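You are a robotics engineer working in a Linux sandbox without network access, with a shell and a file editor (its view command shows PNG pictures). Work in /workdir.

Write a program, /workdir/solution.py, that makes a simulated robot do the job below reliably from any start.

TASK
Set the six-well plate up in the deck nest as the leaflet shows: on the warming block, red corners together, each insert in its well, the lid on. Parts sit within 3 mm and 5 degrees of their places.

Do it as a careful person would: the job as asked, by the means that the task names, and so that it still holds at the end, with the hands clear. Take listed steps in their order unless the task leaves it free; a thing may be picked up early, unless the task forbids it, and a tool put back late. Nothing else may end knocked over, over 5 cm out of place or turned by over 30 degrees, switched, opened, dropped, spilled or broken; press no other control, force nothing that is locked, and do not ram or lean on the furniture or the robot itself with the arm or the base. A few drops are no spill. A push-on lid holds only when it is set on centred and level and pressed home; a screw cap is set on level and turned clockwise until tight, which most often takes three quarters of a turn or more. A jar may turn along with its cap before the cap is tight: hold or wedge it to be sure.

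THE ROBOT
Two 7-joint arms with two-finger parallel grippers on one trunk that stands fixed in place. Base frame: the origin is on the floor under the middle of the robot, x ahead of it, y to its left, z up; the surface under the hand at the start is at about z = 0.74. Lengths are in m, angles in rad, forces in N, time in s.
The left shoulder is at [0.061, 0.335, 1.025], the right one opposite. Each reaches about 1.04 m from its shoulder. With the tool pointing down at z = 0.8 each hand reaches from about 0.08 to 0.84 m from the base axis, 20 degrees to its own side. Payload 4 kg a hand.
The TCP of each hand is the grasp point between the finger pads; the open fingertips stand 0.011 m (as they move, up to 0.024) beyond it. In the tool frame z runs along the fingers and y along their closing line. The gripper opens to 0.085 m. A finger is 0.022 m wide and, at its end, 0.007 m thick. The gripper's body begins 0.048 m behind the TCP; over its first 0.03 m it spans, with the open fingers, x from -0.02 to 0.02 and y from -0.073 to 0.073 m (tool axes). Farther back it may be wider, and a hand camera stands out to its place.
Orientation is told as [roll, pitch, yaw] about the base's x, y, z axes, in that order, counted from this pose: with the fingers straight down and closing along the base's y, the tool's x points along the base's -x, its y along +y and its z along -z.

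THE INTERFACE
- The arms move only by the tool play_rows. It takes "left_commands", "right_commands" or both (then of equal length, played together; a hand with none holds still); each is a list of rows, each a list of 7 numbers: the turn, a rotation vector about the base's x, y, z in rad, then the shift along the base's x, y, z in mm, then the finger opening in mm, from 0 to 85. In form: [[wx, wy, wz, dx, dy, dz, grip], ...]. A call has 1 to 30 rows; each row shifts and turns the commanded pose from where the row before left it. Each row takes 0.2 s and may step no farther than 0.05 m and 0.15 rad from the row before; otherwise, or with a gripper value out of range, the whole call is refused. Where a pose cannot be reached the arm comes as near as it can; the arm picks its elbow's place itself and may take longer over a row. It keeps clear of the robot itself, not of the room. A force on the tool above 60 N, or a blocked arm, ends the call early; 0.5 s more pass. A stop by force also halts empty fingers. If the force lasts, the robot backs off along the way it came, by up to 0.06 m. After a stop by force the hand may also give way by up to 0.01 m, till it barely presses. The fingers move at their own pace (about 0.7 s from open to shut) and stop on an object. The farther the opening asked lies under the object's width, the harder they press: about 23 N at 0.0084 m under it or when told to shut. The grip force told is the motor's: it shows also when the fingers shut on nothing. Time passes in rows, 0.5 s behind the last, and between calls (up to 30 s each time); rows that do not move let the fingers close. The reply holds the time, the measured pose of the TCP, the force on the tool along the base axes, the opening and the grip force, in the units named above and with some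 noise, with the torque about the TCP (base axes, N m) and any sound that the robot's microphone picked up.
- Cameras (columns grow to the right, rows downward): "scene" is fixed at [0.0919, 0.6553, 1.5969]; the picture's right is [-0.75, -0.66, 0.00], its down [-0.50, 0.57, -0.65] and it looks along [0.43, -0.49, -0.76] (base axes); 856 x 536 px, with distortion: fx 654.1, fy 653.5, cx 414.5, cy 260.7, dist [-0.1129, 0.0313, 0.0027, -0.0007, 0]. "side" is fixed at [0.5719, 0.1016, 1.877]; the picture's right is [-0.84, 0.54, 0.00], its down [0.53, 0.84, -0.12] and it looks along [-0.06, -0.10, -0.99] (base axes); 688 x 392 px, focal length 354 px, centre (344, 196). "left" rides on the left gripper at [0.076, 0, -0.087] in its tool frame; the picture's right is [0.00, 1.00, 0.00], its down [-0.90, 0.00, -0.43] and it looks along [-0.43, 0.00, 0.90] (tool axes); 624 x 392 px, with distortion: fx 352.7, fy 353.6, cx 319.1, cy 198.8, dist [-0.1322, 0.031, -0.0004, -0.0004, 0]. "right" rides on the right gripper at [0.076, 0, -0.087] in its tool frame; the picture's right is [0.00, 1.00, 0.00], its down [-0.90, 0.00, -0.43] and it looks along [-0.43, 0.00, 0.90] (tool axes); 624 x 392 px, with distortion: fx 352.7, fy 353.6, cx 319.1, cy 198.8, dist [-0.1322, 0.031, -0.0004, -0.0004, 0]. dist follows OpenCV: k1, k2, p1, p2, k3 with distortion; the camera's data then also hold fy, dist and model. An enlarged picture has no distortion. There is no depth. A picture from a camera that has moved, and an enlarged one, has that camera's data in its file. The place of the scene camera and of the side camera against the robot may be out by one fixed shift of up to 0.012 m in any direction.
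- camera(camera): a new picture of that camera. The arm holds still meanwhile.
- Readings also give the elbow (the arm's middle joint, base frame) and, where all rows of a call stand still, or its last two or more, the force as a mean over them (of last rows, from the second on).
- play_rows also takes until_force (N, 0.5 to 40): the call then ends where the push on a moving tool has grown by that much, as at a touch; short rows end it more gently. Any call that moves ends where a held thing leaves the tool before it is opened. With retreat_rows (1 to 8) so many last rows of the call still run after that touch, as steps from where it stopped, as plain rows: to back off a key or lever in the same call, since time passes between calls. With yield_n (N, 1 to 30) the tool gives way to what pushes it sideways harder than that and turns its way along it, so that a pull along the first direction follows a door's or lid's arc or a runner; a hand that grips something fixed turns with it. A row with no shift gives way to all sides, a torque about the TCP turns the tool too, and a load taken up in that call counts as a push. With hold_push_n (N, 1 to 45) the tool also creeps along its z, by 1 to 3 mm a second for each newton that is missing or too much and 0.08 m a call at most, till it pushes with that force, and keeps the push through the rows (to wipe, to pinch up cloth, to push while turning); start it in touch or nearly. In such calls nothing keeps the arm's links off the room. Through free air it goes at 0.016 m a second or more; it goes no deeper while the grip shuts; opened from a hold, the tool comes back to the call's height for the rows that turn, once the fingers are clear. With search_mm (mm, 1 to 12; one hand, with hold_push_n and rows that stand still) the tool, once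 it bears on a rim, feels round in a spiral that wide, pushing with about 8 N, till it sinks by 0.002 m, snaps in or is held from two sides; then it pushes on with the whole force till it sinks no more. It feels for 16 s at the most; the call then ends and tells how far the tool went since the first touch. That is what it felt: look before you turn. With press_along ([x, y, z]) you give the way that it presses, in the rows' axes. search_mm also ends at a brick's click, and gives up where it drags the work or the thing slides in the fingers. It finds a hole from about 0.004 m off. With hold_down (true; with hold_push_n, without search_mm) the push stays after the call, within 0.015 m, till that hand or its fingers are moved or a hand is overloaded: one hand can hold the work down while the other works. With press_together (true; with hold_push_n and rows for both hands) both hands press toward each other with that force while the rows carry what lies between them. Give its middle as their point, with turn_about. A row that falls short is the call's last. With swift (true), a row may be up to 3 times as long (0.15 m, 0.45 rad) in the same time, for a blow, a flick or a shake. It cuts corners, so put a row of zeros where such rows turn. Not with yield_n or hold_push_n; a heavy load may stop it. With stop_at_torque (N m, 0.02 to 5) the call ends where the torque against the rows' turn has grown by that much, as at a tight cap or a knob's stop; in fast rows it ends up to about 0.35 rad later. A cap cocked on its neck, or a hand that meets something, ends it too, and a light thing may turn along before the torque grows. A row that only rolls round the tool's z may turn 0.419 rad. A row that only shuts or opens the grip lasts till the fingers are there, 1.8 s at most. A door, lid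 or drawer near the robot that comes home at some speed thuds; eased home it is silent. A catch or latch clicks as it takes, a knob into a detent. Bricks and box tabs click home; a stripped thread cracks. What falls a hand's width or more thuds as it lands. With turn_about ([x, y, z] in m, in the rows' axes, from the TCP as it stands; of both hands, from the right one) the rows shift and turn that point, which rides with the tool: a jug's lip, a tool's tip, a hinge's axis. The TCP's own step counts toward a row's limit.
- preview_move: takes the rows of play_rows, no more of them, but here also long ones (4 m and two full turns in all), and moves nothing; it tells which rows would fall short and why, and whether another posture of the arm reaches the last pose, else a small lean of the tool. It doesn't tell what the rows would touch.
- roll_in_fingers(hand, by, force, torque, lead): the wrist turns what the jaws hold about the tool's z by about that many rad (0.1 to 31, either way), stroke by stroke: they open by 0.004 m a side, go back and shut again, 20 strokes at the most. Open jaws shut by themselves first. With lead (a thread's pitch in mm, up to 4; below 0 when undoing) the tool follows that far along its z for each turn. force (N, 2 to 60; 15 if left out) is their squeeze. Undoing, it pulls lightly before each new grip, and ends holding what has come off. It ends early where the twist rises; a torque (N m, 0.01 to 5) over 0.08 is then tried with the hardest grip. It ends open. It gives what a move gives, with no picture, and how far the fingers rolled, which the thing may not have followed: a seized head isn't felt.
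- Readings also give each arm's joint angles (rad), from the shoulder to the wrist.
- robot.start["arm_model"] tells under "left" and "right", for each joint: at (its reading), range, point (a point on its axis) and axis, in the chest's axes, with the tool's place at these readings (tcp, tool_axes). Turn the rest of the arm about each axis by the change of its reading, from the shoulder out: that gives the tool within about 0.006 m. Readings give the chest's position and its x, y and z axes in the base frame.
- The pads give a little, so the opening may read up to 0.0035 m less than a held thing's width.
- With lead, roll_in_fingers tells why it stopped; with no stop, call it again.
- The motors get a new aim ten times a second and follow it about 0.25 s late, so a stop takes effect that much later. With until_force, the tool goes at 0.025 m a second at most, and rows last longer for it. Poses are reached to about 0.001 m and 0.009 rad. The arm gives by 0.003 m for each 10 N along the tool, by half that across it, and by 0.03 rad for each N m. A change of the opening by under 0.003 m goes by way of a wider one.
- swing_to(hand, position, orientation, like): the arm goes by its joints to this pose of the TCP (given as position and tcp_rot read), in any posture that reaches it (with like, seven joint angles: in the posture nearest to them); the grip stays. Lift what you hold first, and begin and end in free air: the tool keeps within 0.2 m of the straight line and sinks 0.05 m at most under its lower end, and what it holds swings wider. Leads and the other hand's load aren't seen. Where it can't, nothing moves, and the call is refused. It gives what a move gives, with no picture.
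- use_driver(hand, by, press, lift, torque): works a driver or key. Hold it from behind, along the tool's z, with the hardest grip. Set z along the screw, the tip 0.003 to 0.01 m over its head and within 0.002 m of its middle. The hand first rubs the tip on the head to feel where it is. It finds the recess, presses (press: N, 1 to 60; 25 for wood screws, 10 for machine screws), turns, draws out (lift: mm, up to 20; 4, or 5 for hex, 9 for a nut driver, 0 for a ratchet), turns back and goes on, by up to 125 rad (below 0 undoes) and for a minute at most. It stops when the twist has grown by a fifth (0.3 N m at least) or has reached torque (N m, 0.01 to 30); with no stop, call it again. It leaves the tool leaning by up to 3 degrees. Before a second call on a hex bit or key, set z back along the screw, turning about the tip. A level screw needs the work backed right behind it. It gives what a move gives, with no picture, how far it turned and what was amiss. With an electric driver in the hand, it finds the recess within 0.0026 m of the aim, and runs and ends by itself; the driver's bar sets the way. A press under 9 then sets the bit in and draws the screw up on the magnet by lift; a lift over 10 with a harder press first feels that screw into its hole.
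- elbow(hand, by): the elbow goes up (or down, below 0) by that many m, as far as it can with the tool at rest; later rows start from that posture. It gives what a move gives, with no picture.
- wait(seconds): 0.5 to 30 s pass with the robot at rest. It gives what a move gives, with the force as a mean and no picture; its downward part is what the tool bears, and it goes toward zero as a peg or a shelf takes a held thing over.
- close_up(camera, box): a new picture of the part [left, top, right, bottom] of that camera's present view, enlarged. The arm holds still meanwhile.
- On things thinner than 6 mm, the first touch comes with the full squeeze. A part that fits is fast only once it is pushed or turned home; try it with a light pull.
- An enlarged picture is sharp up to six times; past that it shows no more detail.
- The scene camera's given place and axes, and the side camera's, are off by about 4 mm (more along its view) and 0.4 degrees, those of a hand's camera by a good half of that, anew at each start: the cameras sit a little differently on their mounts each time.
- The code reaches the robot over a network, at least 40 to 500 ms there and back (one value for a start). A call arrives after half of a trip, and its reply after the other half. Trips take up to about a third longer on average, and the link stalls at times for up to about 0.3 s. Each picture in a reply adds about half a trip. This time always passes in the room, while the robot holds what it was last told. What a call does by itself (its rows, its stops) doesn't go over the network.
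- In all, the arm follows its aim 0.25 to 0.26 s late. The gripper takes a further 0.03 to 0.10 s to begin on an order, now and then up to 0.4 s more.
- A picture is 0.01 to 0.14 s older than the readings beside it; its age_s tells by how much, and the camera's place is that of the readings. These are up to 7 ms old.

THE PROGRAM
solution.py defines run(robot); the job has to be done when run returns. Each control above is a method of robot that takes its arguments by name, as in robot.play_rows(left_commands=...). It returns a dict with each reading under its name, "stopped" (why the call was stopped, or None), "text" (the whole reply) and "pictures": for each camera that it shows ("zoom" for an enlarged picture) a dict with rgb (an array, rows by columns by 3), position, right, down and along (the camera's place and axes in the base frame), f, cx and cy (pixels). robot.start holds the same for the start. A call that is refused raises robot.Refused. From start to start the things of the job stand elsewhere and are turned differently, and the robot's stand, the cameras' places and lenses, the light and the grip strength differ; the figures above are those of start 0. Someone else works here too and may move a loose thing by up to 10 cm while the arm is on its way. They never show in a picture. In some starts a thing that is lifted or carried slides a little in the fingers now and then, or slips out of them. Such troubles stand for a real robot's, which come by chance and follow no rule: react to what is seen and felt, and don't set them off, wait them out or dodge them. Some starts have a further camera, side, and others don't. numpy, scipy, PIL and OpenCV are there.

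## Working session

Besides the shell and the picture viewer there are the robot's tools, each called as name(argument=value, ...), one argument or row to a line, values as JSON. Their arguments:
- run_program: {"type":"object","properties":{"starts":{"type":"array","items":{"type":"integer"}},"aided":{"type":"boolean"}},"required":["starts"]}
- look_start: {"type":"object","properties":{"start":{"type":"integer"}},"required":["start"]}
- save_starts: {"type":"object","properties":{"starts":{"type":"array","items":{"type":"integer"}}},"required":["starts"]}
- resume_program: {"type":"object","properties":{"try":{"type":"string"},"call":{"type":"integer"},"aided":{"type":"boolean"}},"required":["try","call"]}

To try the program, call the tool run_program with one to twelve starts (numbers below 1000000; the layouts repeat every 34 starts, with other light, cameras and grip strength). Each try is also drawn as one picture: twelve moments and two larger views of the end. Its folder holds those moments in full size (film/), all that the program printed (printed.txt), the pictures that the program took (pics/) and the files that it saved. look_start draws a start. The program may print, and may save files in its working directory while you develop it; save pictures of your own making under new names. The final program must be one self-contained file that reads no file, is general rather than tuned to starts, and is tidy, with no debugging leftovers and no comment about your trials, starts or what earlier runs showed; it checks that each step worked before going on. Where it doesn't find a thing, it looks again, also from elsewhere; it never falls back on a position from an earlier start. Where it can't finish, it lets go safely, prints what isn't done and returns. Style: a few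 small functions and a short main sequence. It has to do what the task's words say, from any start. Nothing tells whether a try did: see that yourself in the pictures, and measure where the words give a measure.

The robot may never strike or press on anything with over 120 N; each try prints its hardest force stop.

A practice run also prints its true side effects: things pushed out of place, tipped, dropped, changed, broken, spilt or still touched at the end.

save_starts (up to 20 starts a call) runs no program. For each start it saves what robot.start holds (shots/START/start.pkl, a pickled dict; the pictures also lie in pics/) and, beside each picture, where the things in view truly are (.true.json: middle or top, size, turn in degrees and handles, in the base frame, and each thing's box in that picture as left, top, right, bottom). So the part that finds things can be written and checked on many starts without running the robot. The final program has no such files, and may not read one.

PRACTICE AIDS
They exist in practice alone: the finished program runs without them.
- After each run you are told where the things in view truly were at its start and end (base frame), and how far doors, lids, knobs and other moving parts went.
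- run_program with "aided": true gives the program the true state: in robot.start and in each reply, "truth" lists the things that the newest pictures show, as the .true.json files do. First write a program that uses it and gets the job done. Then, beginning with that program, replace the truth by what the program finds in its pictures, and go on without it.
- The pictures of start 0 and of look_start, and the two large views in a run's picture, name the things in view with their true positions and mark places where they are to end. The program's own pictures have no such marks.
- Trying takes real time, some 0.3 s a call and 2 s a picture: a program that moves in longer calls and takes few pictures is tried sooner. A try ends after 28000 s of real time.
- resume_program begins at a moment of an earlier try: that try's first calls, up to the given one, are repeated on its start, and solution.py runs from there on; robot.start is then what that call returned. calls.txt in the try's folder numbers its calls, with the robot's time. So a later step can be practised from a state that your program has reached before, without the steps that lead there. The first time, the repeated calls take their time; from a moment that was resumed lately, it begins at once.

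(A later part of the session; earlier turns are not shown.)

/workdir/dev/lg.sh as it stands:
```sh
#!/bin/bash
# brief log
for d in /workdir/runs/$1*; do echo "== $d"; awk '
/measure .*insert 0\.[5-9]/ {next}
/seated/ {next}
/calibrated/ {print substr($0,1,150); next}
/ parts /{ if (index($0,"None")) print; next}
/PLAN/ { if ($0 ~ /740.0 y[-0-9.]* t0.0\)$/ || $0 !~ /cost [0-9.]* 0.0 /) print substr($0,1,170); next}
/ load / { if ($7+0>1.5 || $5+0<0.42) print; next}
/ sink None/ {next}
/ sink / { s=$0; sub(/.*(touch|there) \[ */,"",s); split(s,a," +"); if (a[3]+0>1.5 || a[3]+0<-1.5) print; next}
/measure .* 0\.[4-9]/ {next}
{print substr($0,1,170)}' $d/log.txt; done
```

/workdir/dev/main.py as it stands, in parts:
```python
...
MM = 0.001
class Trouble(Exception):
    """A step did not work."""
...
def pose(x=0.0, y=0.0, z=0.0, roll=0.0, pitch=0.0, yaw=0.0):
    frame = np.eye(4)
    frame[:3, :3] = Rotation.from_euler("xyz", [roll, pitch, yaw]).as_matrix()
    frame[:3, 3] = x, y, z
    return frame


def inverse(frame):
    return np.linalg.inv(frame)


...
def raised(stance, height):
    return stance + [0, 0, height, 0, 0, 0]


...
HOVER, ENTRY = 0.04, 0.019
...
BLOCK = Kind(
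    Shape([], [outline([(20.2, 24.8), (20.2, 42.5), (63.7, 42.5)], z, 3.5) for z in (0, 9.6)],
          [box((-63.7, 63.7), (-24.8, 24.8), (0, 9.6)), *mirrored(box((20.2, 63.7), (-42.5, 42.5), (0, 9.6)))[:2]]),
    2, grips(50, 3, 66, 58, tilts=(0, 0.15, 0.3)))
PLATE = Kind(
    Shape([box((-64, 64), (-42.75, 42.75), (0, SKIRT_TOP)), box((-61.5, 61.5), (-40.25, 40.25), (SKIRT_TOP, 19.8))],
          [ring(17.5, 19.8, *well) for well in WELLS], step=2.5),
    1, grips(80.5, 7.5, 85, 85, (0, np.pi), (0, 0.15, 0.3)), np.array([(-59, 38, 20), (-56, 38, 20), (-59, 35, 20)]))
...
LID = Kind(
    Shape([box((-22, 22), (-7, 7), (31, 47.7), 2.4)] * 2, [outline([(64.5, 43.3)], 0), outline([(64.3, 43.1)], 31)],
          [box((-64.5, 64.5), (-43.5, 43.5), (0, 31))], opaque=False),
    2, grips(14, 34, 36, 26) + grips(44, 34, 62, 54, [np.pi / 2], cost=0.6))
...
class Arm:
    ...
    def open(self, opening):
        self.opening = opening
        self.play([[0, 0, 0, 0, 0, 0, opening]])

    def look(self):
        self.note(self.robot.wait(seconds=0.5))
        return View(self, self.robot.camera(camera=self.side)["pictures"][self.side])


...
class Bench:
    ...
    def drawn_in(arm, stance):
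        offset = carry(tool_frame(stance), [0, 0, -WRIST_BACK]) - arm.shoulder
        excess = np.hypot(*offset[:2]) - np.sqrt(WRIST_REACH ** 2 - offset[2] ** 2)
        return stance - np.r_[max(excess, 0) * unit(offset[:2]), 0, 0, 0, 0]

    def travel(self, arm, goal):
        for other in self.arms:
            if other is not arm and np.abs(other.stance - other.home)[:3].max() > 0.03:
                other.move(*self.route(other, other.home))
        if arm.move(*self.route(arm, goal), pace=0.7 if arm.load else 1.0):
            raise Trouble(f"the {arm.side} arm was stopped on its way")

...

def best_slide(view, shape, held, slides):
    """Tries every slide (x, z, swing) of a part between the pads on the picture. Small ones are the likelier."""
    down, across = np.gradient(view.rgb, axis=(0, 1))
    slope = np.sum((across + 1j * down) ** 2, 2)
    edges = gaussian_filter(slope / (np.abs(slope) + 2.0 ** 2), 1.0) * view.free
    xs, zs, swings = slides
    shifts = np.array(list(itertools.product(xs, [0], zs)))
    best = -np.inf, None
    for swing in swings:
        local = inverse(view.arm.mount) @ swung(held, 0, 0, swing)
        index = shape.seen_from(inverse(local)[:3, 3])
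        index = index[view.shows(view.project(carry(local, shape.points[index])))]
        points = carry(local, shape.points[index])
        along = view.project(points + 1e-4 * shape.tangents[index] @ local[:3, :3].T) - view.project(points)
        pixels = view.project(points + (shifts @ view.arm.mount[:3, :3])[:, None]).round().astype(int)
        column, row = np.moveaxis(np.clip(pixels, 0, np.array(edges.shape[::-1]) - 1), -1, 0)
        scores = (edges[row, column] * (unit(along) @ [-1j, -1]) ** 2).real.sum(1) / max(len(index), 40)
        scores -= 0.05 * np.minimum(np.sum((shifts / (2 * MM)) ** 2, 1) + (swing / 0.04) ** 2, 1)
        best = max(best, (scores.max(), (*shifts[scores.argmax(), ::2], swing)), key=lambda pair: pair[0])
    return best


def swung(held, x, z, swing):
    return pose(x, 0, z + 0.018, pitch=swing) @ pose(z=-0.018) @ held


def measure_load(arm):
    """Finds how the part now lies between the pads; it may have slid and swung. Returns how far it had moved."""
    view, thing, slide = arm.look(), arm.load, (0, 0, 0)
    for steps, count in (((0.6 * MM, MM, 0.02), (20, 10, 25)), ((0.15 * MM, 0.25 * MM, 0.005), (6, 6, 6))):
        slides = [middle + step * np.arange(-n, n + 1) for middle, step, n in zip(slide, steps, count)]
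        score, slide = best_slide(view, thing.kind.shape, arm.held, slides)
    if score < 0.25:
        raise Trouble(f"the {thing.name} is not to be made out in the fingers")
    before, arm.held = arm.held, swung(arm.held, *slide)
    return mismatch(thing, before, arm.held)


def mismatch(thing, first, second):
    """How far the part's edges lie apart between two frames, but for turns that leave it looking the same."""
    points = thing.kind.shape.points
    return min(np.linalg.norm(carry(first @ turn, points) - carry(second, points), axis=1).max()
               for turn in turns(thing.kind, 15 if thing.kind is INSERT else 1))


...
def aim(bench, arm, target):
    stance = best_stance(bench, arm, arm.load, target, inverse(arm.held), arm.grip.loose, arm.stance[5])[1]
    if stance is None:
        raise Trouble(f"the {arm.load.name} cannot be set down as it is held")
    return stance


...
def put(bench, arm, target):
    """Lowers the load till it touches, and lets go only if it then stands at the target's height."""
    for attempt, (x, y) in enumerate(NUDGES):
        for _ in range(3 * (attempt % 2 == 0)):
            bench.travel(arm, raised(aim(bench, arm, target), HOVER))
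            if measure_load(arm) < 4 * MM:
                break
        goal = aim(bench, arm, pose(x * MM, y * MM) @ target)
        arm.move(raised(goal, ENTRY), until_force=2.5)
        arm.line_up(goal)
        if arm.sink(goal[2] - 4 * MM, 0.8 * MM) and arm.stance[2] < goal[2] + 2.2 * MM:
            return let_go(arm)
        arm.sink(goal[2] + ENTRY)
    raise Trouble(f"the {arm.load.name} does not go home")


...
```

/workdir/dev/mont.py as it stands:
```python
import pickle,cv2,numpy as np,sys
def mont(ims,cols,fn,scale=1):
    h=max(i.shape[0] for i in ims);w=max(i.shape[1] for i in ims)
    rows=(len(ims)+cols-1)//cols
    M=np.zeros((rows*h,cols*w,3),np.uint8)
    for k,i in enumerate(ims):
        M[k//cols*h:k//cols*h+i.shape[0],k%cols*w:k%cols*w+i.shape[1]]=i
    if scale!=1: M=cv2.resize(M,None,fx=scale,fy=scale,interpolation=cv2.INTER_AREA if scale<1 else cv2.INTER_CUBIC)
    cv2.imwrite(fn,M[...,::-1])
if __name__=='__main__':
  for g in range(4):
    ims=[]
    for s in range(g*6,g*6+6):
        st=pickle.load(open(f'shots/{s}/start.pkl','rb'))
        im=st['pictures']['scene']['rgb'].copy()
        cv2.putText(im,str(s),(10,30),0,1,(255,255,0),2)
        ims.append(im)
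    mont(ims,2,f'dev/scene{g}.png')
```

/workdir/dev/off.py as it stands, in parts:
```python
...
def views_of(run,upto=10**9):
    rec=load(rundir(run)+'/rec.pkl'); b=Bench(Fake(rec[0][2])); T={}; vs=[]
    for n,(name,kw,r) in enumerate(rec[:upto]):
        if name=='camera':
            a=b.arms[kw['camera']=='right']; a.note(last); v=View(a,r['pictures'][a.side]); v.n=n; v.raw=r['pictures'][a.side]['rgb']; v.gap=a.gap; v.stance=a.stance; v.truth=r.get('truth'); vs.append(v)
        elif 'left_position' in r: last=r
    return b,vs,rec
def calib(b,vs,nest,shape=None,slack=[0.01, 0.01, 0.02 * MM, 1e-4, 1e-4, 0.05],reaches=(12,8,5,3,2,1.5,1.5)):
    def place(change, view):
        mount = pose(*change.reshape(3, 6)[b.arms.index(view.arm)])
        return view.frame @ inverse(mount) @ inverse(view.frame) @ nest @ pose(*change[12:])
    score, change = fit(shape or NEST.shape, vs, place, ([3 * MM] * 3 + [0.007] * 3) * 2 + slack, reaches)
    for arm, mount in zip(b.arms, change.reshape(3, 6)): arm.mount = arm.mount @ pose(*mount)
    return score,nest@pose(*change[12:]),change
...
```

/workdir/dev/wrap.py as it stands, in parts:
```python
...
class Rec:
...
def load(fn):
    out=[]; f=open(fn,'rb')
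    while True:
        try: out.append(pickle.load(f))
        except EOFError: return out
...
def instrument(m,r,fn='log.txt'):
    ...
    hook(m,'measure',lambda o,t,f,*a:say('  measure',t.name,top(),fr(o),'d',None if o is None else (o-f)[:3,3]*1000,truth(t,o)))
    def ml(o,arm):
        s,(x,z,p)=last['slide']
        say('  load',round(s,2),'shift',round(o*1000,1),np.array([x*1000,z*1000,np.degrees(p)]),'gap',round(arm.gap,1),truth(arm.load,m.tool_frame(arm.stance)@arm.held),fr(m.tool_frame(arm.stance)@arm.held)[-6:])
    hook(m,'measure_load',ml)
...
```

```bash
/workdir/dev/lg.sh 013
```

```text
== /workdir/runs/013_start12
[64 14] calibrated 0.72 (609.9,-79.8,740.2 y-90.0 t0.0) ['(807.2,-160.5,740.0 y-87.4 t0.0)', '(809.6,-769.8,740.0 y-90.1 t0.0)']
[74 39]   load 0.78 shift 9.5 [ 1.2 -3.8 -5.2] gap 49.7 err[0.2 0.5 3.5] t0  t5.0)
[74 39] PRINT Trying again: the warming block cannot be set down as it is held.
[77 39]   sink 1 touch [-17.5 -63.8   5.7  -0.1   4.9 -82.0] [0.9, 0.0, -2.3] [0.02, 0.02, -0.01]
[87 40] found warming block (410.7,20.4,740.2 y90.2 t0.0)
[99 42]   load 0.78 shift 0.6 [-0.1 -0.2  0.3] gap 50.1 err[ 0.1 -0.2  0.6] t0  t0.2)
[121 46]   load 0.85 shift 0.8 [-0.1  0.5 -0.3] gap 80.2 err[-0.3  0.5 -0.5] t0  t0.3)
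[136 47] PRINT Trying again: the blue insert is no longer where it was.
[143 48] found blue insert (571.8,-325.0,740.2 y4.2 t0.0)
[153 50]   load 0.73 shift 0.5 [-0.5  0.0  0.3] gap 27.9 err[ 0.3 -0.8 -0.3] t1  t0.5)
[178 54]   load 0.71 shift 0.3 [-0.1 -0.2  0.0] gap 28.2 err[ 0.3 -0.2  0.1] t1  t0.3)
[200 59]   load 0.86 shift 0.6 [-0.5  0.0 -0.3] gap 29.0 err[-0.6 -0.3 -0.1] t0  t0.4)
[203 59]   sink 1 touch [ 0.5 -0.6  2.1  0.0  0.0 -0.2] [-0.3, -0.8, -0.7] [0.02, 0.01, 0.0]
[221 62]   load 0.81 shift 0.8 [ 0.7  0.0 -0.3] gap 27.5 err[-0.2  0.8 -0.1] t0  t0.6)
[232 75] PLAN green insert (751.6,-81.4,740.2 y-0.3 t0.0) right cost 1.99 0.38 28.5 [ 750.9  -81.0  783.1   -0.0    8.6 -210.3] -> (629.2,-119.1,801.2 y-89.9 t0.0)
[242 77]   load 0.73 shift 0.3 [-0.1  0.2  0.0] gap 28.8 err[-0.0  0.6 -0.0] t0  t0.0)
[262 82]   load 0.84 shift 0.5 [-0.1  0.2 -0.6] gap 27.4 err[-0.3 -0.5  0.5] t0  t0.6)
[280 86]   load 0.48 shift 1.1 [-0.1 -0.2 -0.6] gap 13.9 err[ 0.2 -0.8  0.9] t0  t0.7)
[283 86]   sink 1 touch [-0.3  0.1 14.8  0.2 -0.0 -0.2] [-0.5, -0.4, 0.3] [-0.08, 0.08, 0.0]
[289 86]   sink 3 touch [-0.1  0.3 14.2  0.0 -0.4 -0.1] [-0.3, -0.3, 0.4] [-0.07, 0.06, 0.02]
[293 89]   load 0.55 shift 0.7 [-0.1  0.0  0.6] gap 13.9 err[ 0.5 -0.2  0.7] t1  t0.7)
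[306 90] PRINT The plate is set up.
== /workdir/runs/013_start17
[61 14] calibrated 0.82 (660.0,120.0,740.4 y-90.0 t0.0) ['(869.9,-740.9,740.0 y-90.0 t0.0)', '(842.3,205.1,740.0 y-94.2 t0.0)']
[70 39]   load 0.83 shift 0.4 [-0.3 -0.2  0.0] gap 50.2 err[-0.3 -0.0  0.4] t0  t0.3)
[91 43]   load 0.87 shift 0.6 [-0.3  0.5  0.0] gap 79.7 err[0.4 0.3 0.1] t0  t0.0)
[115 46]   load 0.72 shift 0.8 [-0.5  0.5  0.6] gap 28.8 err[-0.2 -0.3  0.1] t0  t1.0)
[125 51] PLAN blue insert (806.6,-146.0,740.4 y-0.7 t0.0) right cost 1.25 0.75 28.5 [ 805.7 -147.6  784.1   -0.0   17.2 -120.7] -> (641.0,120.2,801.4 y-90.2 t0.0)
[138 53]   load 0.7 shift 0.4 [-0.3  0.0  0.6] gap 28.0 err[ 0.3 -0.3  0.4] t1  t0.7)
[147 67] PLAN yellow insert (792.1,-38.3,740.4 y0.3 t0.0) left cost 2.44 1.12 28.5 [787.3 -38.4 784.4   0.0  25.8 180.3] -> (680.1,120.1,801.4 y-90.2 t0.0)
[159 69]   load 0.79 shift 0.8 [-0.1  0.5  0.6] gap 28.0 err[ 0.5 -0.2  0.3] t0  t0.6)
[181 73]   load 0.81 shift 0.2 [ 0.1  0.0 -0.6] gap 27.6 err[-0.4  0.0 -0.2] t0  t0.8)
[201 77]   load 0.79 shift 0.6 [0.0 0.2 0.9] gap 28.3 err[ 0.5 -0.0 -0.5] t0  t0.9)
[217 92] PLAN green insert (644.8,-74.6,740.4 y6.6 t0.0) left cost 2.35 0.75 28.5 [643.4 -75.6 784.1   0.0 -17.2  36.6] -> (641.1,159.3,801.4 y-90.2 t0.0)
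[231 93]   load 0.77 shift 0.6 [-0.3  0.5  0.3] gap 28.3 err[-0.6  0.2 -0.1] t1  t0.2)
[263 99]   load 0.54 shift 0.6 [ 0.3 -0.2 -0.3] gap 14.1 err[0.3 0.3 0.6] t0  t0.3)
[280 104]   load 0.48 shift 0.6 [ 0.3 -0.2 -0.3] gap 14.0 err[0.4 0.5 0.3] t1  t0.6)
[285 104]   sink 3 touch [-0.3  0.7 13.4 -0.3 -0.5 -0.2] [0.1, 0.2, -1.3] [0.02, -0.02, 0.02]
[288 104]   sink 0 touch [-0.0 -0.0 13.9 -0.1  0.2 -0.2] [0.2, -0.5, 0.6] [0.05, 0.08, 0.01]
[292 106]   load 0.5 shift 0.6 [ 0.1 -0.2 -0.3] gap 14.0 err[-0.4  0.0  1.3] t0  t0.2)
[295 106]   sink 1 touch [-0.0  0.0 14.7 -0.1 -0.3  0.3] [0.5, 0.9, 0.5] [-0.08, 0.05, -0.01]
[310 107] PRINT The plate is set up.
== /workdir/runs/013_start2
[63 17] calibrated 0.71 (660.0,-29.8,740.0 y-90.0 t0.0) ['(857.7,-778.7,740.0 y-90.3 t0.0)', '(885.7,-4.3,740.0 y-90.4 t0.0)']
[75 41]   load 0.86 shift 0.6 [0.1 0.2 0.3] gap 49.9 err[-0.1  0.1 -0.8] t0  t0.1)
[93 44]   load 0.84 shift 0.7 [-0.5  0.5  0.0] gap 80.0 err[ 0.4  1.2 -0.9] t0  t0.3)
[110 46]   load 0.79 shift 0.4 [-0.1  0.2 -0.3] gap 29.0 err[0.6 0.4 0.2] t0  t0.2)
[129 49]   load 0.82 shift 0.5 [-0.3  0.2 -0.3] gap 27.9 err[-0.0 -0.7 -0.8] t0  t0.3)
[137 59] PLAN yellow insert (768.0,-8.8,740.0 y-1.5 t0.0) right cost 2.21 0.75 28.5 [ 766.2   -8.8  783.7   -0.0   17.2 -181.5] -> (679.4,-30.2,801.0 y-89.9 t0.0)
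[147 61]   load 0.77 shift 0.5 [0.1 0.5 0.0] gap 28.5 err[-0.3 -0.1 -0.9] t1  t0.2)
[167 65]   load 0.8 shift 0.7 [-0.3  0.5 -0.3] gap 27.9 err[-0.7  0.4 -0.2] t0  t0.1)
[186 71]   load 0.72 shift 0.3 [-0.1 -0.2  0.0] gap 28.5 err[ 0.3 -0.0 -0.4] t0  t0.1)
[215 76]   load 0.75 shift 0.3 [-0.1  0.0 -0.3] gap 28.3 err[ 0.2  0.9 -0.6] t1  t0.3)
[220 77]   sink 3 touch [ 0.2  0.5  2.5 -0.1 -0.1  0.2] [0.5, 0.3, 0.3] [0.0, 0.0, 0.03]
[225 77]   sink 2 touch [ 0.3 -0.7  2.6 -0.1 -0.1  0.2] [0.2, 0.4, 0.7] [-0.01, -0.05, -0.01]
[229 78]   load 0.77 shift 0.0 [0.0 0.0 0.0] gap 28.3 err[-0.1  0.2 -0.5] t1  t0.4)
[249 83]   load 0.52 shift 1.1 [ 0.1 -0.8 -0.3] gap 14.1 err[-0.4 -0.0  0.8] t1  t0.5)
[264 83] PRINT The plate is set up.
== /workdir/runs/013_start3
[61 17] calibrated 0.73 (559.9,70.1,740.2 y-90.0 t0.0) ['(764.4,-687.5,740.0 y-89.8 t0.0)', '(756.8,52.5,740.0 y-91.0 t0.0)']
[73 39]   load 0.84 shift 0.5 [-0.5  0.0  0.0] gap 49.9 err[-0.0 -0.4 -0.7] t1  t0.4)
[76 39]   sink 1 touch [-0.3  2.1 13.7  0.0  0.2  0.2] [-1.0, -0.2, -2.0] [0.0, -0.02, -0.03]
[100 43]   load 0.8 shift 9.8 [-0.1  9.8  0.0] gap 79.9 err[ 0.1  0.4 -0.7] t1  t0.2)
[103 46]   load 0.85 shift 0.0 [0.0 0.0 0.0] gap 79.9 err[ 0.2 -0.3 -0.7] t1  t0.4)
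[122 49]   load 0.81 shift 0.8 [-0.5  0.2 -0.6] gap 28.3 err[ 0.4  0.7 -0.0] t1  t0.8)
[131 55] PLAN blue insert (771.0,-266.7,740.2 y-0.4 t0.0) right cost 0.88 0.38 28.5 [ 770.8 -265.9  783.1   -0.0   -8.6  -75.4] -> (540.2,70.2,801.2 y-90.2 t0.0)
[143 56]   load 0.74 shift 1.2 [-1.2 -0.2  0.0] gap 28.0 err[0.2 0.1 0.7] t1  t0.2)
[154 59] PRINT Trying again: the yellow insert is no longer where it was.
[161 60] found yellow insert (324.0,18.8,740.2 y0.7 t0.0)
[174 63]   load 0.78 shift 0.3 [-0.3  0.0  0.0] gap 28.7 err[ 0.2 -0.5  0.4] t0  t0.2)
[195 67]   load 0.77 shift 0.5 [-0.5  0.0  0.3] gap 27.6 err[ 0.0  0.0 -0.3] t0  t0.1)
[219 73]   load 0.88 shift 0.5 [-0.1  0.2 -0.6] gap 28.4 err[-0.9 -0.4 -0.1] t0  t0.7)
[224 73]   sink 3 touch [ 0.4 -0.3  2.3 -0.1 -0.2 -0.1] [-0.4, -0.1, 0.2] [0.0, 0.03, -0.01]
[249 78]   load 0.87 shift 0.1 [ 0.0  0.0 -0.3] gap 28.9 err[-0.6 -0.2 -0.8] t0  t0.4)
[252 78]   sink 1 touch [ 0.4 -0.4  2.1  0.1  0.1 -0.2] [-0.5, -0.1, 0.8] [0.01, 0.0, -0.03]
[268 84]   load 0.56 shift 0.9 [ 0.1 -0.5  0.3] gap 13.7 err[0.1 0.0 0.7] t1  t0.7)
[272 84]   sink 2 touch [-0.7  1.0 14.5  0.1  0.2 -0.0] [0.1, 0.0, 0.9] [0.01, -0.01, 0.0]
[278 84]   sink 3 touch [-0.2 -0.3 14.1 -0.4  0.1 -0.0] [-0.1, 0.6, 1.1] [-0.07, -0.06, 0.05]
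[282 87]   load 0.55 shift 0.3 [ 0.1 -0.2  0.0] gap 13.7 err[ 0.2 -0.8  1.5] t0  t0.2)
[287 87]   sink 3 touch [ 0.8 -1.2 14.8  0.3 -0.3 -0.0] [-0.2, 0.1, -0.1] [0.03, -0.01, -0.01]
[292 87]   sink 2 touch [-0.1  1.3 14.9  0.1  0.2 -0.0] [-0.2, -0.3, -0.1] [0.05, -0.03, 0.01]
[296 89]   load 0.52 shift 0.4 [ 0.0  0.0 -0.3] gap 13.7 err[ 0.1 -0.1  1.6] t0  t0.6)
[311 89] PRINT The plate is set up.
== /workdir/runs/013_start4
[64 14] calibrated 0.74 (659.9,70.0,740.2 y-89.9 t0.0) ['(871.4,-788.6,740.0 y-89.7 t0.0)', '(825.7,134.4,740.0 y-83.5 t0.0)']
[74 37]   load 0.79 shift 5.3 [-0.1 -1.8 -3.2] gap 50.2 err[0.3 0.2 2.2] t0  t3.3)
[77 38]   load 0.86 shift 0.3 [ 0.1 -0.2  0.0] gap 50.2 err[-0.4  0.3  1.7] t3  t0.1)
[79 38]   sink 0 touch [ 0.3  0.4  5.5 -0.1  0.1  0.0] [0.3, -0.1, -1.9] [-0.06, -0.03, -0.03]
[84 38]   sink 2 touch [ 0.5  0.1  5.5 -0.1  0.1  0.0] [-0.8, -0.2, -1.0] [-0.02, 0.0, -0.01]
[88 39]   load 0.87 shift 0.6 [-0.1  0.2  0.3] gap 50.2 err[-0.3  0.5  2.3] t3  t0.2)
[94 39]   sink 4 touch [ 0.3 -0.5 18.1  0.0  0.3  0.0] [-0.9, 0.3, -1.9] [-0.04, -0.01, -0.03]
[98 39]   sink 1 touch [ 0.4  0.4  5.2  0.3 -0.2  0.2] [3.1, 0.1, -3.4] [-0.01, -0.05, -0.12]
[102 40]   load 0.86 shift 0.6 [0.1 0.2 0.3] gap 50.2 err[0.5 0.0 1.7] t3  t0.3)
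[110 40]   sink 6 touch [-0.6 -0.4  4.2  0.1 -0.2 -0.1] [0.6, 0.8, -1.0] [-0.06, -0.01, -0.02]
[115 40]   sink 2 touch [-0.9  0.7 12.7  0.1 -0.1 -0.1] [-0.2, -0.3, -2.4] [0.02, 0.02, -0.02]
[119 41]   load 0.87 shift 0.4 [-0.1  0.0  0.3] gap 50.2 err[-0.3  0.1  1.9] t2  t0.2)
[121 41]   sink 0 touch [-0.2 -0.3  4.3 -0.1  0.2 -0.1] [-1.3, 0.5, -1.7] [-0.02, 0.0, -0.06]
[124 41]   sink 0 touch [ 0.2  0.6 12.2 -0.2  0.2 -0.2] [1.3, 0.4, -1.7] [0.06, -0.01, -0.06]
[128 42]   load 0.86 shift 0.6 [0.1 0.2 0.3] gap 50.2 err[0.3 0.7 0.8] t2  t0.4)
[131 42]   sink 1 touch [-0.3 -0.2 17.2  0.1 -0.0 -0.0] [-0.3, 0.0, -2.0] [0.02, -0.03, -0.01]
[135 42]   sink 1 touch [-0.3  0.9 15.1  0.3  0.1  0.3] [2.8, -0.4, -3.4] [0.05, -0.08, 0.1]
[136 42] PRINT Trying again: the warming block does not go home.
[139 43]   sink 1 touch [-173.9   -1.6  -38.6   -0.1   -0.3   -0.2] [0.9, 0.1, -1.2] [-0.03, -0.01, -0.01]
[149 44] found warming block (485.5,68.8,740.2 y89.9 t0.0)
[159 45]   load 0.88 shift 0.6 [ 0.0 -0.2 -0.3] gap 50.0 err[-0.1 -0.2  0.4] t0  t0.3)
[162 45]   sink 1 touch [ 0.4 -0.5 12.7 -0.1  0.1  0.1] [-0.2, -0.5, -2.0] [0.01, -0.02, 0.02]
[185 50]   load 0.86 shift 1.0 [-0.6  0.5 -0.3] gap 80.4 err[ 0.2 -0.5 -1.1] t0  t0.2)
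[206 54]   load 0.74 shift 0.6 [-0.5 -0.2  0.3] gap 27.7 err[ 0.3 -0.7 -0.2] t0  t0.4)
[227 57]   load 0.79 shift 0.3 [ 0.0  0.2 -0.3] gap 28.6 err[-0.3 -0.2  0.1] t0  t0.2)
[251 60]   load 0.69 shift 0.3 [0.3 0.0 0.0] gap 28.9 err[ 0.3  0.3 -0.1] t0  t0.1)
[264 74] PLAN yellow insert (613.1,-115.7,740.2 y12.7 t0.0) left cost 2.05 0.75 28.5 [ 614.1 -114.2  783.9   -0.0   17.2   57.7] -> (679.7,70.7,801.2 y-89.9 t0.0)
[277 75]   load 0.76 shift 0.6 [ 0.0  0.5 -0.3] gap 28.5 err[-0.1  0.2 -0.7] t0  t0.2)
[288 82] PLAN yellow insert (724.1,-51.3,740.2 y2.3 t0.0) right cost 1.13 0.38 28.5 [724.1 -52.1 783.1   0.0   8.6 -87.7] -> (640.6,31.5,801.2 y-89.9 t0.0)
[299 84]   load 0.74 shift 0.2 [ 0.1  0.0 -0.6] gap 28.2 err[0.7 0.1 0.2] t2  t0.5)
[313 98] PLAN green insert (574.5,-220.5,740.2 y-1.2 t0.0) right cost 2.04 0.75 28.5 [ 574.5 -218.7  783.9    0.0  -17.2  -91.2] -> (679.7,31.6,801.2 y-89.9 t0.0)
[322 100]   load 0.72 shift 0.2 [0.0 0.0 0.3] gap 27.7 err[-0.0  0.4  0.7] t0  t0.3)
[333 115] PLAN green insert (484.5,-249.0,740.2 y0.1 t0.0) right cost 2.24 0.38 28.5 [ 485.1 -249.6  783.1   -0.0    8.6  -44.9] -> (640.5,109.8,801.2 y-89.9 t0.0)
[345 117]   load 0.71 shift 0.9 [-0.6  0.5 -0.3] gap 28.9 err[-0.3  0.2 -0.5] t1  t0.4)
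[354 120] PLAN lid (791.0,-228.7,740.2 y156.4 t0.0) right cost 1.37 0.75 14 [ 789.2 -227.9  800.5    0.0   17.2 -203.6] -> (660.1,70.7,802.2 y-89.9 t0.0)
[366 123]   load 0.62 shift 12.0 [-7.8  8.0  0.9] gap 13.8 err[ 0.0 -4.8 -9.6] t0  t0.9)
[369 125]   load 0.55 shift 18.3 [-2.4  7.0  7.7] gap 13.8 err[ -0.4  -1.6 -18.0] t1  t7.7)
[369 125] PRINT Trying again: the lid cannot be set down as it is held.
[372 126]   sink 2 touch [-303.3  304.1   10.3   -0.0   -8.9  113.7] [0.2, 0.2, 0.3] [0.04, 0.03, -0.01]
[382 128] found lid (486.1,80.8,740.2 y89.9 t0.0)
[392 131]   load 0.57 shift 0.3 [ 0.1  0.0 -0.3] gap 14.0 err[-0.4  0.2  0.6] t0  t0.4)
[404 131] PRINT The plate is set up.
== /workdir/runs/013_start5
[61 14] calibrated 0.72 (659.9,20.2,740.0 y-90.0 t0.0) ['(864.4,-734.9,740.0 y-90.1 t0.0)', '(869.4,32.4,740.0 y-89.9 t0.0)']
[70 38]   load 0.83 shift 0.6 [ 0.0  0.2 -0.3] gap 49.9 err[-0.2 -0.0 -0.8] t0  t0.3)
[90 42]   load 0.85 shift 1.6 [-0.7  0.8 -0.6] gap 80.1 err[-0.4  0.2 -0.9] t1  t0.8)
[111 44]   load 0.81 shift 0.3 [ 0.3  0.0 -0.3] gap 28.9 err[ 0.3 -0.4 -0.8] t1  t0.5)
[131 45] PRINT Trying again: the fingers did not get the blue insert.
[138 46] found blue insert (627.1,-137.7,740.0 y6.4 t0.0)
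[152 49]   load 0.82 shift 0.5 [-0.3  0.2 -0.3] gap 28.0 err[-0.4  0.3 -0.8] t1  t0.1)
[178 54]   load 0.81 shift 0.3 [0.0 0.2 0.0] gap 28.0 err[ 0.1 -0.2 -0.8] t0  t0.1)
[201 58]   load 0.76 shift 0.0 [0.0 0.0 0.0] gap 28.0 err[ 0.4 -0.2 -0.6] t0  t0.1)
[212 70] PLAN green insert (782.2,-155.7,740.0 y1.0 t0.0) right cost 2.15 0.75 28.5 [ 781.7 -157.4  783.7   -0.0   17.2 -104.0] -> (680.1,-19.0,801.0 y-90.0 t0.0)
[226 71]   load 0.75 shift 0.3 [-0.1  0.2  0.0] gap 28.8 err[ 0.0  0.3 -0.4] t0  t0.1)
[234 85] PLAN green insert (586.8,-396.2,740.0 y1.0 t0.0) right cost 2.11 0.38 28.5 [ 586.2 -395.6  782.9    0.0    8.6 -224.0] -> (640.9,59.2,801.0 y-90.0 t0.0)
[245 87]   load 0.73 shift 0.2 [-0.1  0.0  0.0] gap 27.7 err[ 0.2  0.5 -0.5] t0  t0.2)
[257 90] PLAN lid (799.8,-32.9,740.0 y94.0 t0.0) right cost 1.98 1.35 44 [ 798.5  -33.0  798.1    0.0   17.2 -176.0] -> (660.5,20.1,802.0 y-90.0 t0.0)
[267 93]   load 0.66 shift 0.9 [-0.5  0.5  0.3] gap 44.2 err[ 0.2 -0.3 -0.6] t1  t0.5)
[283 93] PRINT The plate is set up.
== /workdir/runs/013_start6
[61 17] calibrated 0.76 (559.9,70.2,740.1 y-90.0 t0.0) ['(758.6,-684.2,740.0 y-90.1 t0.0)', '(770.1,72.4,740.0 y-90.0 t0.0)']
[75 40]   load 0.84 shift 0.3 [0.0 0.2 0.0] gap 50.2 err[-0.2 -0.1 -0.2] t0  t0.2)
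[97 44]   load 0.79 shift 0.7 [-0.5  0.5  0.0] gap 79.8 err[ 0.1  0.8 -0.6] t0  t0.2)
[101 44]   sink 2 touch [-0.3 -1.2  3.5 -0.2 -0.1 -0.1] [1.1, -0.6, 0.1] [-0.02, -0.02, 0.0]
[122 45] PRINT Trying again: the fingers did not get the blue insert.
[129 46] found blue insert (401.1,50.9,740.1 y10.6 t0.0)
[141 48]   load 0.77 shift 0.8 [-0.3 -0.2 -0.9] gap 27.8 err[-0.1 -0.1 -0.3] t1  t0.9)
[163 51]   load 0.75 shift 0.1 [ 0.0  0.0 -0.3] gap 29.0 err[0.3 0.4 0.3] t0  t0.6)
[187 55]   load 0.75 shift 0.2 [0.1 0.0 0.0] gap 28.2 err[ 0.5  0.4 -0.6] t1  t0.3)
[210 59]   load 0.79 shift 0.2 [0.1 0.0 0.0] gap 28.8 err[-0.0  0.3  0.5] t0  t0.1)
[222 79] PLAN green insert (470.5,-71.2,740.1 y5.4 t0.0) left cost 2.2 0.75 28.5 [470.4 -69.4 783.8  -0.0  17.2  95.4] -> (579.4,30.5,801.1 y-89.8 t0.0)
[235 80]   load 0.72 shift 0.3 [ 0.0  0.0 -0.6] gap 28.9 err[0.3 0.3 0.3] t1  t0.9)
[256 85]   load 0.67 shift 0.7 [-0.3  0.5 -0.3] gap 28.7 err[-0.2 -0.2 -0.4] t1  t0.4)
[278 90]   load 0.52 shift 0.3 [ 0.1 -0.2  0.0] gap 13.9 err[-0.1 -0.1  0.0] t0  t0.3)
[284 90]   sink 4 touch [-0.0  0.7 13.5 -0.1  0.3  0.1] [-0.3, -1.5, 0.6] [0.0, 0.01, -0.02]
[298 91] PRINT The plate is set up.
== /workdir/runs/013_start7
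[61 17] calibrated 0.73 (609.9,120.2,740.2 y-90.0 t0.0) ['(823.8,-710.7,740.0 y-89.9 t0.0)', '(816.0,114.5,740.0 y-89.5 t0.0)']
[75 39]   load 0.81 shift 0.5 [0.3 0.0 0.3] gap 50.2 err[-0.0 -0.0 -0.5] t0  t0.5)
[79 39]   sink 2 touch [ 0.1 -0.3 13.1 -0.1 -0.1 -0.2] [0.0, 0.1, -1.9] [0.01, -0.02, 0.02]
[86 39]   sink 4 touch [ 0.4 -0.4 12.4 -0.1 -0.2 -0.2] [-0.4, 0.4, -2.2] [0.06, 0.06, 0.02]
[90 40]   load 0.81 shift 0.0 [0.0 0.0 0.0] gap 50.2 err[-0.2  0.2 -0.6] t0  t0.4)
[99 40]   sink 7 touch [ 1.3 -0.4 14.3  0.4 -0.0 -0.1] [-0.5, 0.2, -1.7] [0.07, -0.02, 0.04]
[102 40]   sink 0 touch [-0.2  0.2 13.3 -0.1 -0.1 -0.1] [-0.4, 0.1, -2.2] [-0.01, -0.02, 0.08]
[106 41]   load 0.82 shift 0.0 [0.0 0.0 0.0] gap 50.2 err[-0.1  0.3  0.1] t0  t0.2)
[110 41]   sink 2 touch [-0.6  0.5 13.6 -0.2  0.3 -0.1] [0.4, -1.0, -0.9] [0.0, 0.02, 0.03]
[133 45]   load 0.75 shift 4.8 [-0.5  4.5  0.3] gap 80.1 err[-0.3  0.3 -0.3] t0  t0.3)
[136 48]   load 0.81 shift 0.6 [-0.1  0.2 -0.3] gap 80.1 err[-0.4  0.8 -0.8] t0  t0.2)
[147 53] PLAN blue insert (550.7,-197.3,740.2 y10.9 t0.0) left cost 0.85 0.38 28.5 [ 550.8 -196.5  783.1    0.0    8.6   85.9] -> (630.0,158.6,801.2 y-90.0 t0.0)
[157 55]   load 0.74 shift 0.8 [ 0.1  0.8 -0.3] gap 28.7 err[-0.6  0.3 -0.3] t1  t0.3)
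[167 62] PLAN blue insert (717.3,-41.7,740.2 y-0.2 t0.0) right cost 0.88 0.38 28.5 [717.3 -42.5 783.1  -0.0   8.6 -90.2] -> (590.9,119.5,801.2 y-90.0 t0.0)
[175 62] PRINT Trying again: the fingers did not get the blue insert.
[182 63] found blue insert (765.9,-103.8,740.2 y5.4 t0.0)
[182 71] PLAN blue insert (765.9,-103.8,740.2 y5.4 t0.0) right cost 0.99 0.38 28.5 [ 765.3 -104.4  783.1   -0.0    8.6 -129.6] -> (590.9,119.5,801.2 y-90.0 t0.0)
[193 71] PRINT Trying again: the blue insert slipped out of the fingers.
[201 73] found blue insert (691.8,-13.6,740.2 y5.6 t0.0)
[212 76]   load 0.84 shift 0.8 [-0.5  0.5 -0.3] gap 28.7 err[-0.2 -0.9 -0.7] t0  t0.5)
[234 80]   load 0.84 shift 0.6 [-0.6  0.0  0.0] gap 29.0 err[-0.6 -0.4 -0.1] t0  t0.2)
[267 85]   load 0.76 shift 0.7 [-0.6  0.2  0.0] gap 28.8 err[ 0.3 -0.7 -0.0] t0  t0.2)
[275 100] PLAN green insert (696.8,-133.9,740.2 y5.3 t0.0) right cost 2.0 0.75 28.5 [ 696.6 -132.2  783.9   -0.0  -17.2  -84.7] -> (630.0,80.3,801.2 y-90.0 t0.0)
[287 101]   load 0.73 shift 0.4 [-0.3  0.2  0.0] gap 28.0 err[ 0.0 -0.7  0.0] t0  t0.4)
[311 107]   load 0.72 shift 0.2 [0.1 0.0 0.0] gap 28.9 err[ 0.3 -0.4  0.7] t0  t0.3)
[329 111]   load 0.7 shift 0.4 [ 0.1 -0.2  0.3] gap 28.6 err[ 0.2 -0.6  0.1] t0  t0.5)
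[336 111]   sink 5 touch [-0.3 -1.2  1.7  0.3 -0.2  0.2] [-0.5, 0.4, -1.2] [0.03, 0.04, 0.01]
[352 117]   load 0.51 shift 0.2 [-0.1  0.0  0.0] gap 14.4 err[-0.2 -0.4  0.4] t0  t0.3)
[356 117]   sink 2 touch [-0.3  2.0 13.8  0.2  0.4  0.0] [-0.2, 0.3, 0.7] [-0.05, -0.04, -0.02]
[367 117] PRINT The plate is set up.
```

```bash
cd /workdir/dev; cat > lg.py <<'E'
import sys,glob,re
for d in sorted(glob.glob(f'/workdir/runs/{sys.argv[1]}*')):
    L=open(d+'/log.txt').read().splitlines(); out=[]; name=''; blocked={}
    for l in L:
        nums=lambda s:[float(x) for x in re.findall(r'-?\d+\.?\d*',s)]
        if 'PLAN' in l:
            name=l.split()[3]
            if re.search(r'-> \([^)]*,7[34]\d\.\d ',l): out.append(l[:60]+' RELAY')
        elif ' load ' in l:
            s,sh=nums(l[l.index('load'):])[:2]; e=nums(l[l.index('err'):])[:3] if 'err' in l else [0]
            if sh>2 or s<.42 or max(map(abs,e))>1.8: out.append(name+l)
        elif ' sink ' in l and 'None' not in l:
            z=nums(l[l.index('[',12):])[2]
            if z>2.2 or z<-2: blocked.setdefault(name,[]).append(z)
        elif ' measure ' in l:
            s=nums(l[l.index('measure'):])[0]
            if s<.42: out.append(l[:110])
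        elif 'parts' in l:
            if 'None' in l: out.append(l)
        elif 'PRINT' in l or 'found' in l: out.append(l[:130])
    print('==',d.split('/')[-1],'blocked',blocked); print(*out,sep='\n')
E
cat > t8.py <<'E'
from off import *
ims=[]
for run,N,n,name,kind,cost in (('013_start12',(.61,-.08),74,'block',BLOCK,0),('013_start4',(.66,.07),74,'block',BLOCK,0),('013_start4',(.66,.07),366,'lid',LID,.75),('013_start3',(.56,.07),100,'six',PLATE,0)):
    b,vs,rec=views_of(run,n+1); calib(b,vs[:18],pose(*N,.74,yaw=-np.pi/2),slack=[1e-6]*6); v=vs[-1]
    g=min([g for g in kind.grips if abs(g.cost-cost)<.01],key=lambda g:-(v.tool@inverse(g.frame))[2,2]); held=inverse(g.frame)
    ims.append(cv2.resize(v.raw[20:320,130:510],None,fx=2,fy=2,interpolation=cv2.INTER_CUBIC))
mont(ims,2,'a.png')
E
python t8.py
```

```text
(no output)
```

View /workdir/dev/a.png

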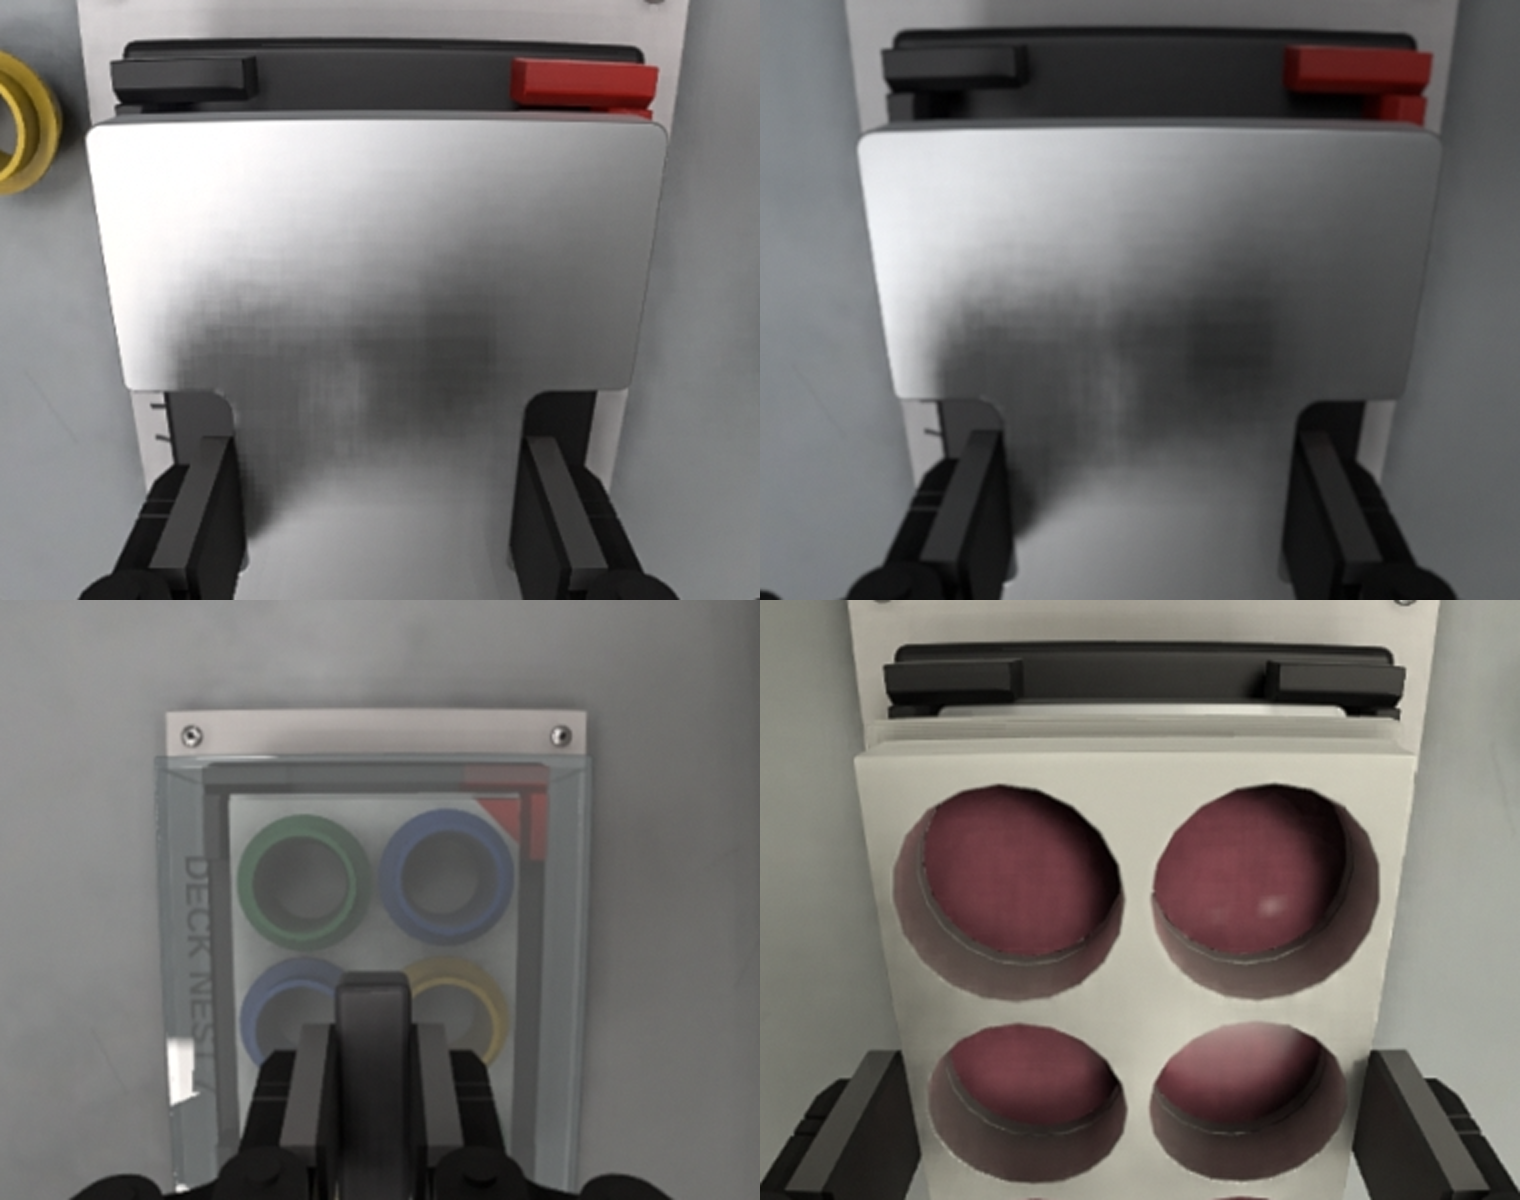

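```bash
cd /workdir/dev; python - <<'E'
s=open('main.py').read()
def rep(a,b):
    global s
    assert s.count(a)==1,(s.count(a),a)
    s=s.replace(a,b)
a=s.index("def best_slide"); b=s.index("    xs, zs, swings = slides")
s=s[:a]+'''def riding_edges(views):
    """The edges that keep their place in two pictures from a moving hand, as complex numbers of twice their angle."""
    maps = []
    for view in views:
        down, across = np.gradient(view.rgb, axis=(0, 1))
        slope = np.sum((across + 1j * down) ** 2, 2)
        maps.append(gaussian_filter(slope / (np.abs(slope) + 2.0 ** 2), 1.0) * view.free)
    first, second = maps
    return second * np.clip((first / (second + 1e-9)).real, 0, 1)


def best_slide(view, edges, shape, held, slides):
    """Tries every slide (x, z, swing) of a part between the pads on the edges. Small ones are the likelier."""
'''+s[b:]
a=s.index("def measure_load"); b=s.index("def mismatch")
s=s[:a]+'''def measure_load(bench, arm, hover):
    """Finds how the part now lies between the pads, as it may have slid and swung. Tells whether it still lies
    about as it did."""
    views = []
    for stance in (bench.drawn_in(arm, hover + [-0.012, arm.sign * 0.01, 0.02, 0, 0, 0]), hover):
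        bench.travel(arm, stance)
        views.append(arm.look())
    edges, slide = riding_edges(views), (0, 4 * MM, 0)
    for steps, count in (((0.6 * MM, MM, 0.02), (20, 10, 25)), ((0.15 * MM, 0.25 * MM, 0.005), (6, 6, 6))):
        slides = [middle + step * np.arange(-n, n + 1) for middle, step, n in zip(slide, steps, count)]
        score, slide = best_slide(views[-1], edges, arm.load.kind.shape, arm.held, slides)
    if score < 0.2:
        return False
    before, arm.held = arm.held, swung(arm.held, *slide)
    return mismatch(arm.load, before, arm.held) < 3 * MM


'''+s[b:]
rep('''        for _ in range(3 * (attempt % 2 == 0)):
            bench.travel(arm, raised(aim(bench, arm, target), HOVER))
            if measure_load(arm) < 4 * MM:
                break
''','''        if attempt % 3 == 0 and not any(measure_load(bench, arm, raised(aim(bench, arm, target), HOVER)) for _ in range(4)):
            raise Trouble(f"the {arm.load.name} is not to be made out in the fingers")
''')
rep("goal[2] + 2.2 * MM:\n            return let_go","goal[2] + (1.4 + 0.12 * attempt) * MM:\n            return let_go")
open('main.py','w').write(s)
s=open('wrap.py').read()
rep("def ml(o,arm):","def ml(o,b,arm,h):")
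rep("round(o*1000,1),np.array([x*1000","round(abs(x*1000)+abs(z*1000)+abs(p*40),1),np.array([x*1000")
open('wrap.py','w').write(s)
E
echo ok
```

```text
ok
```

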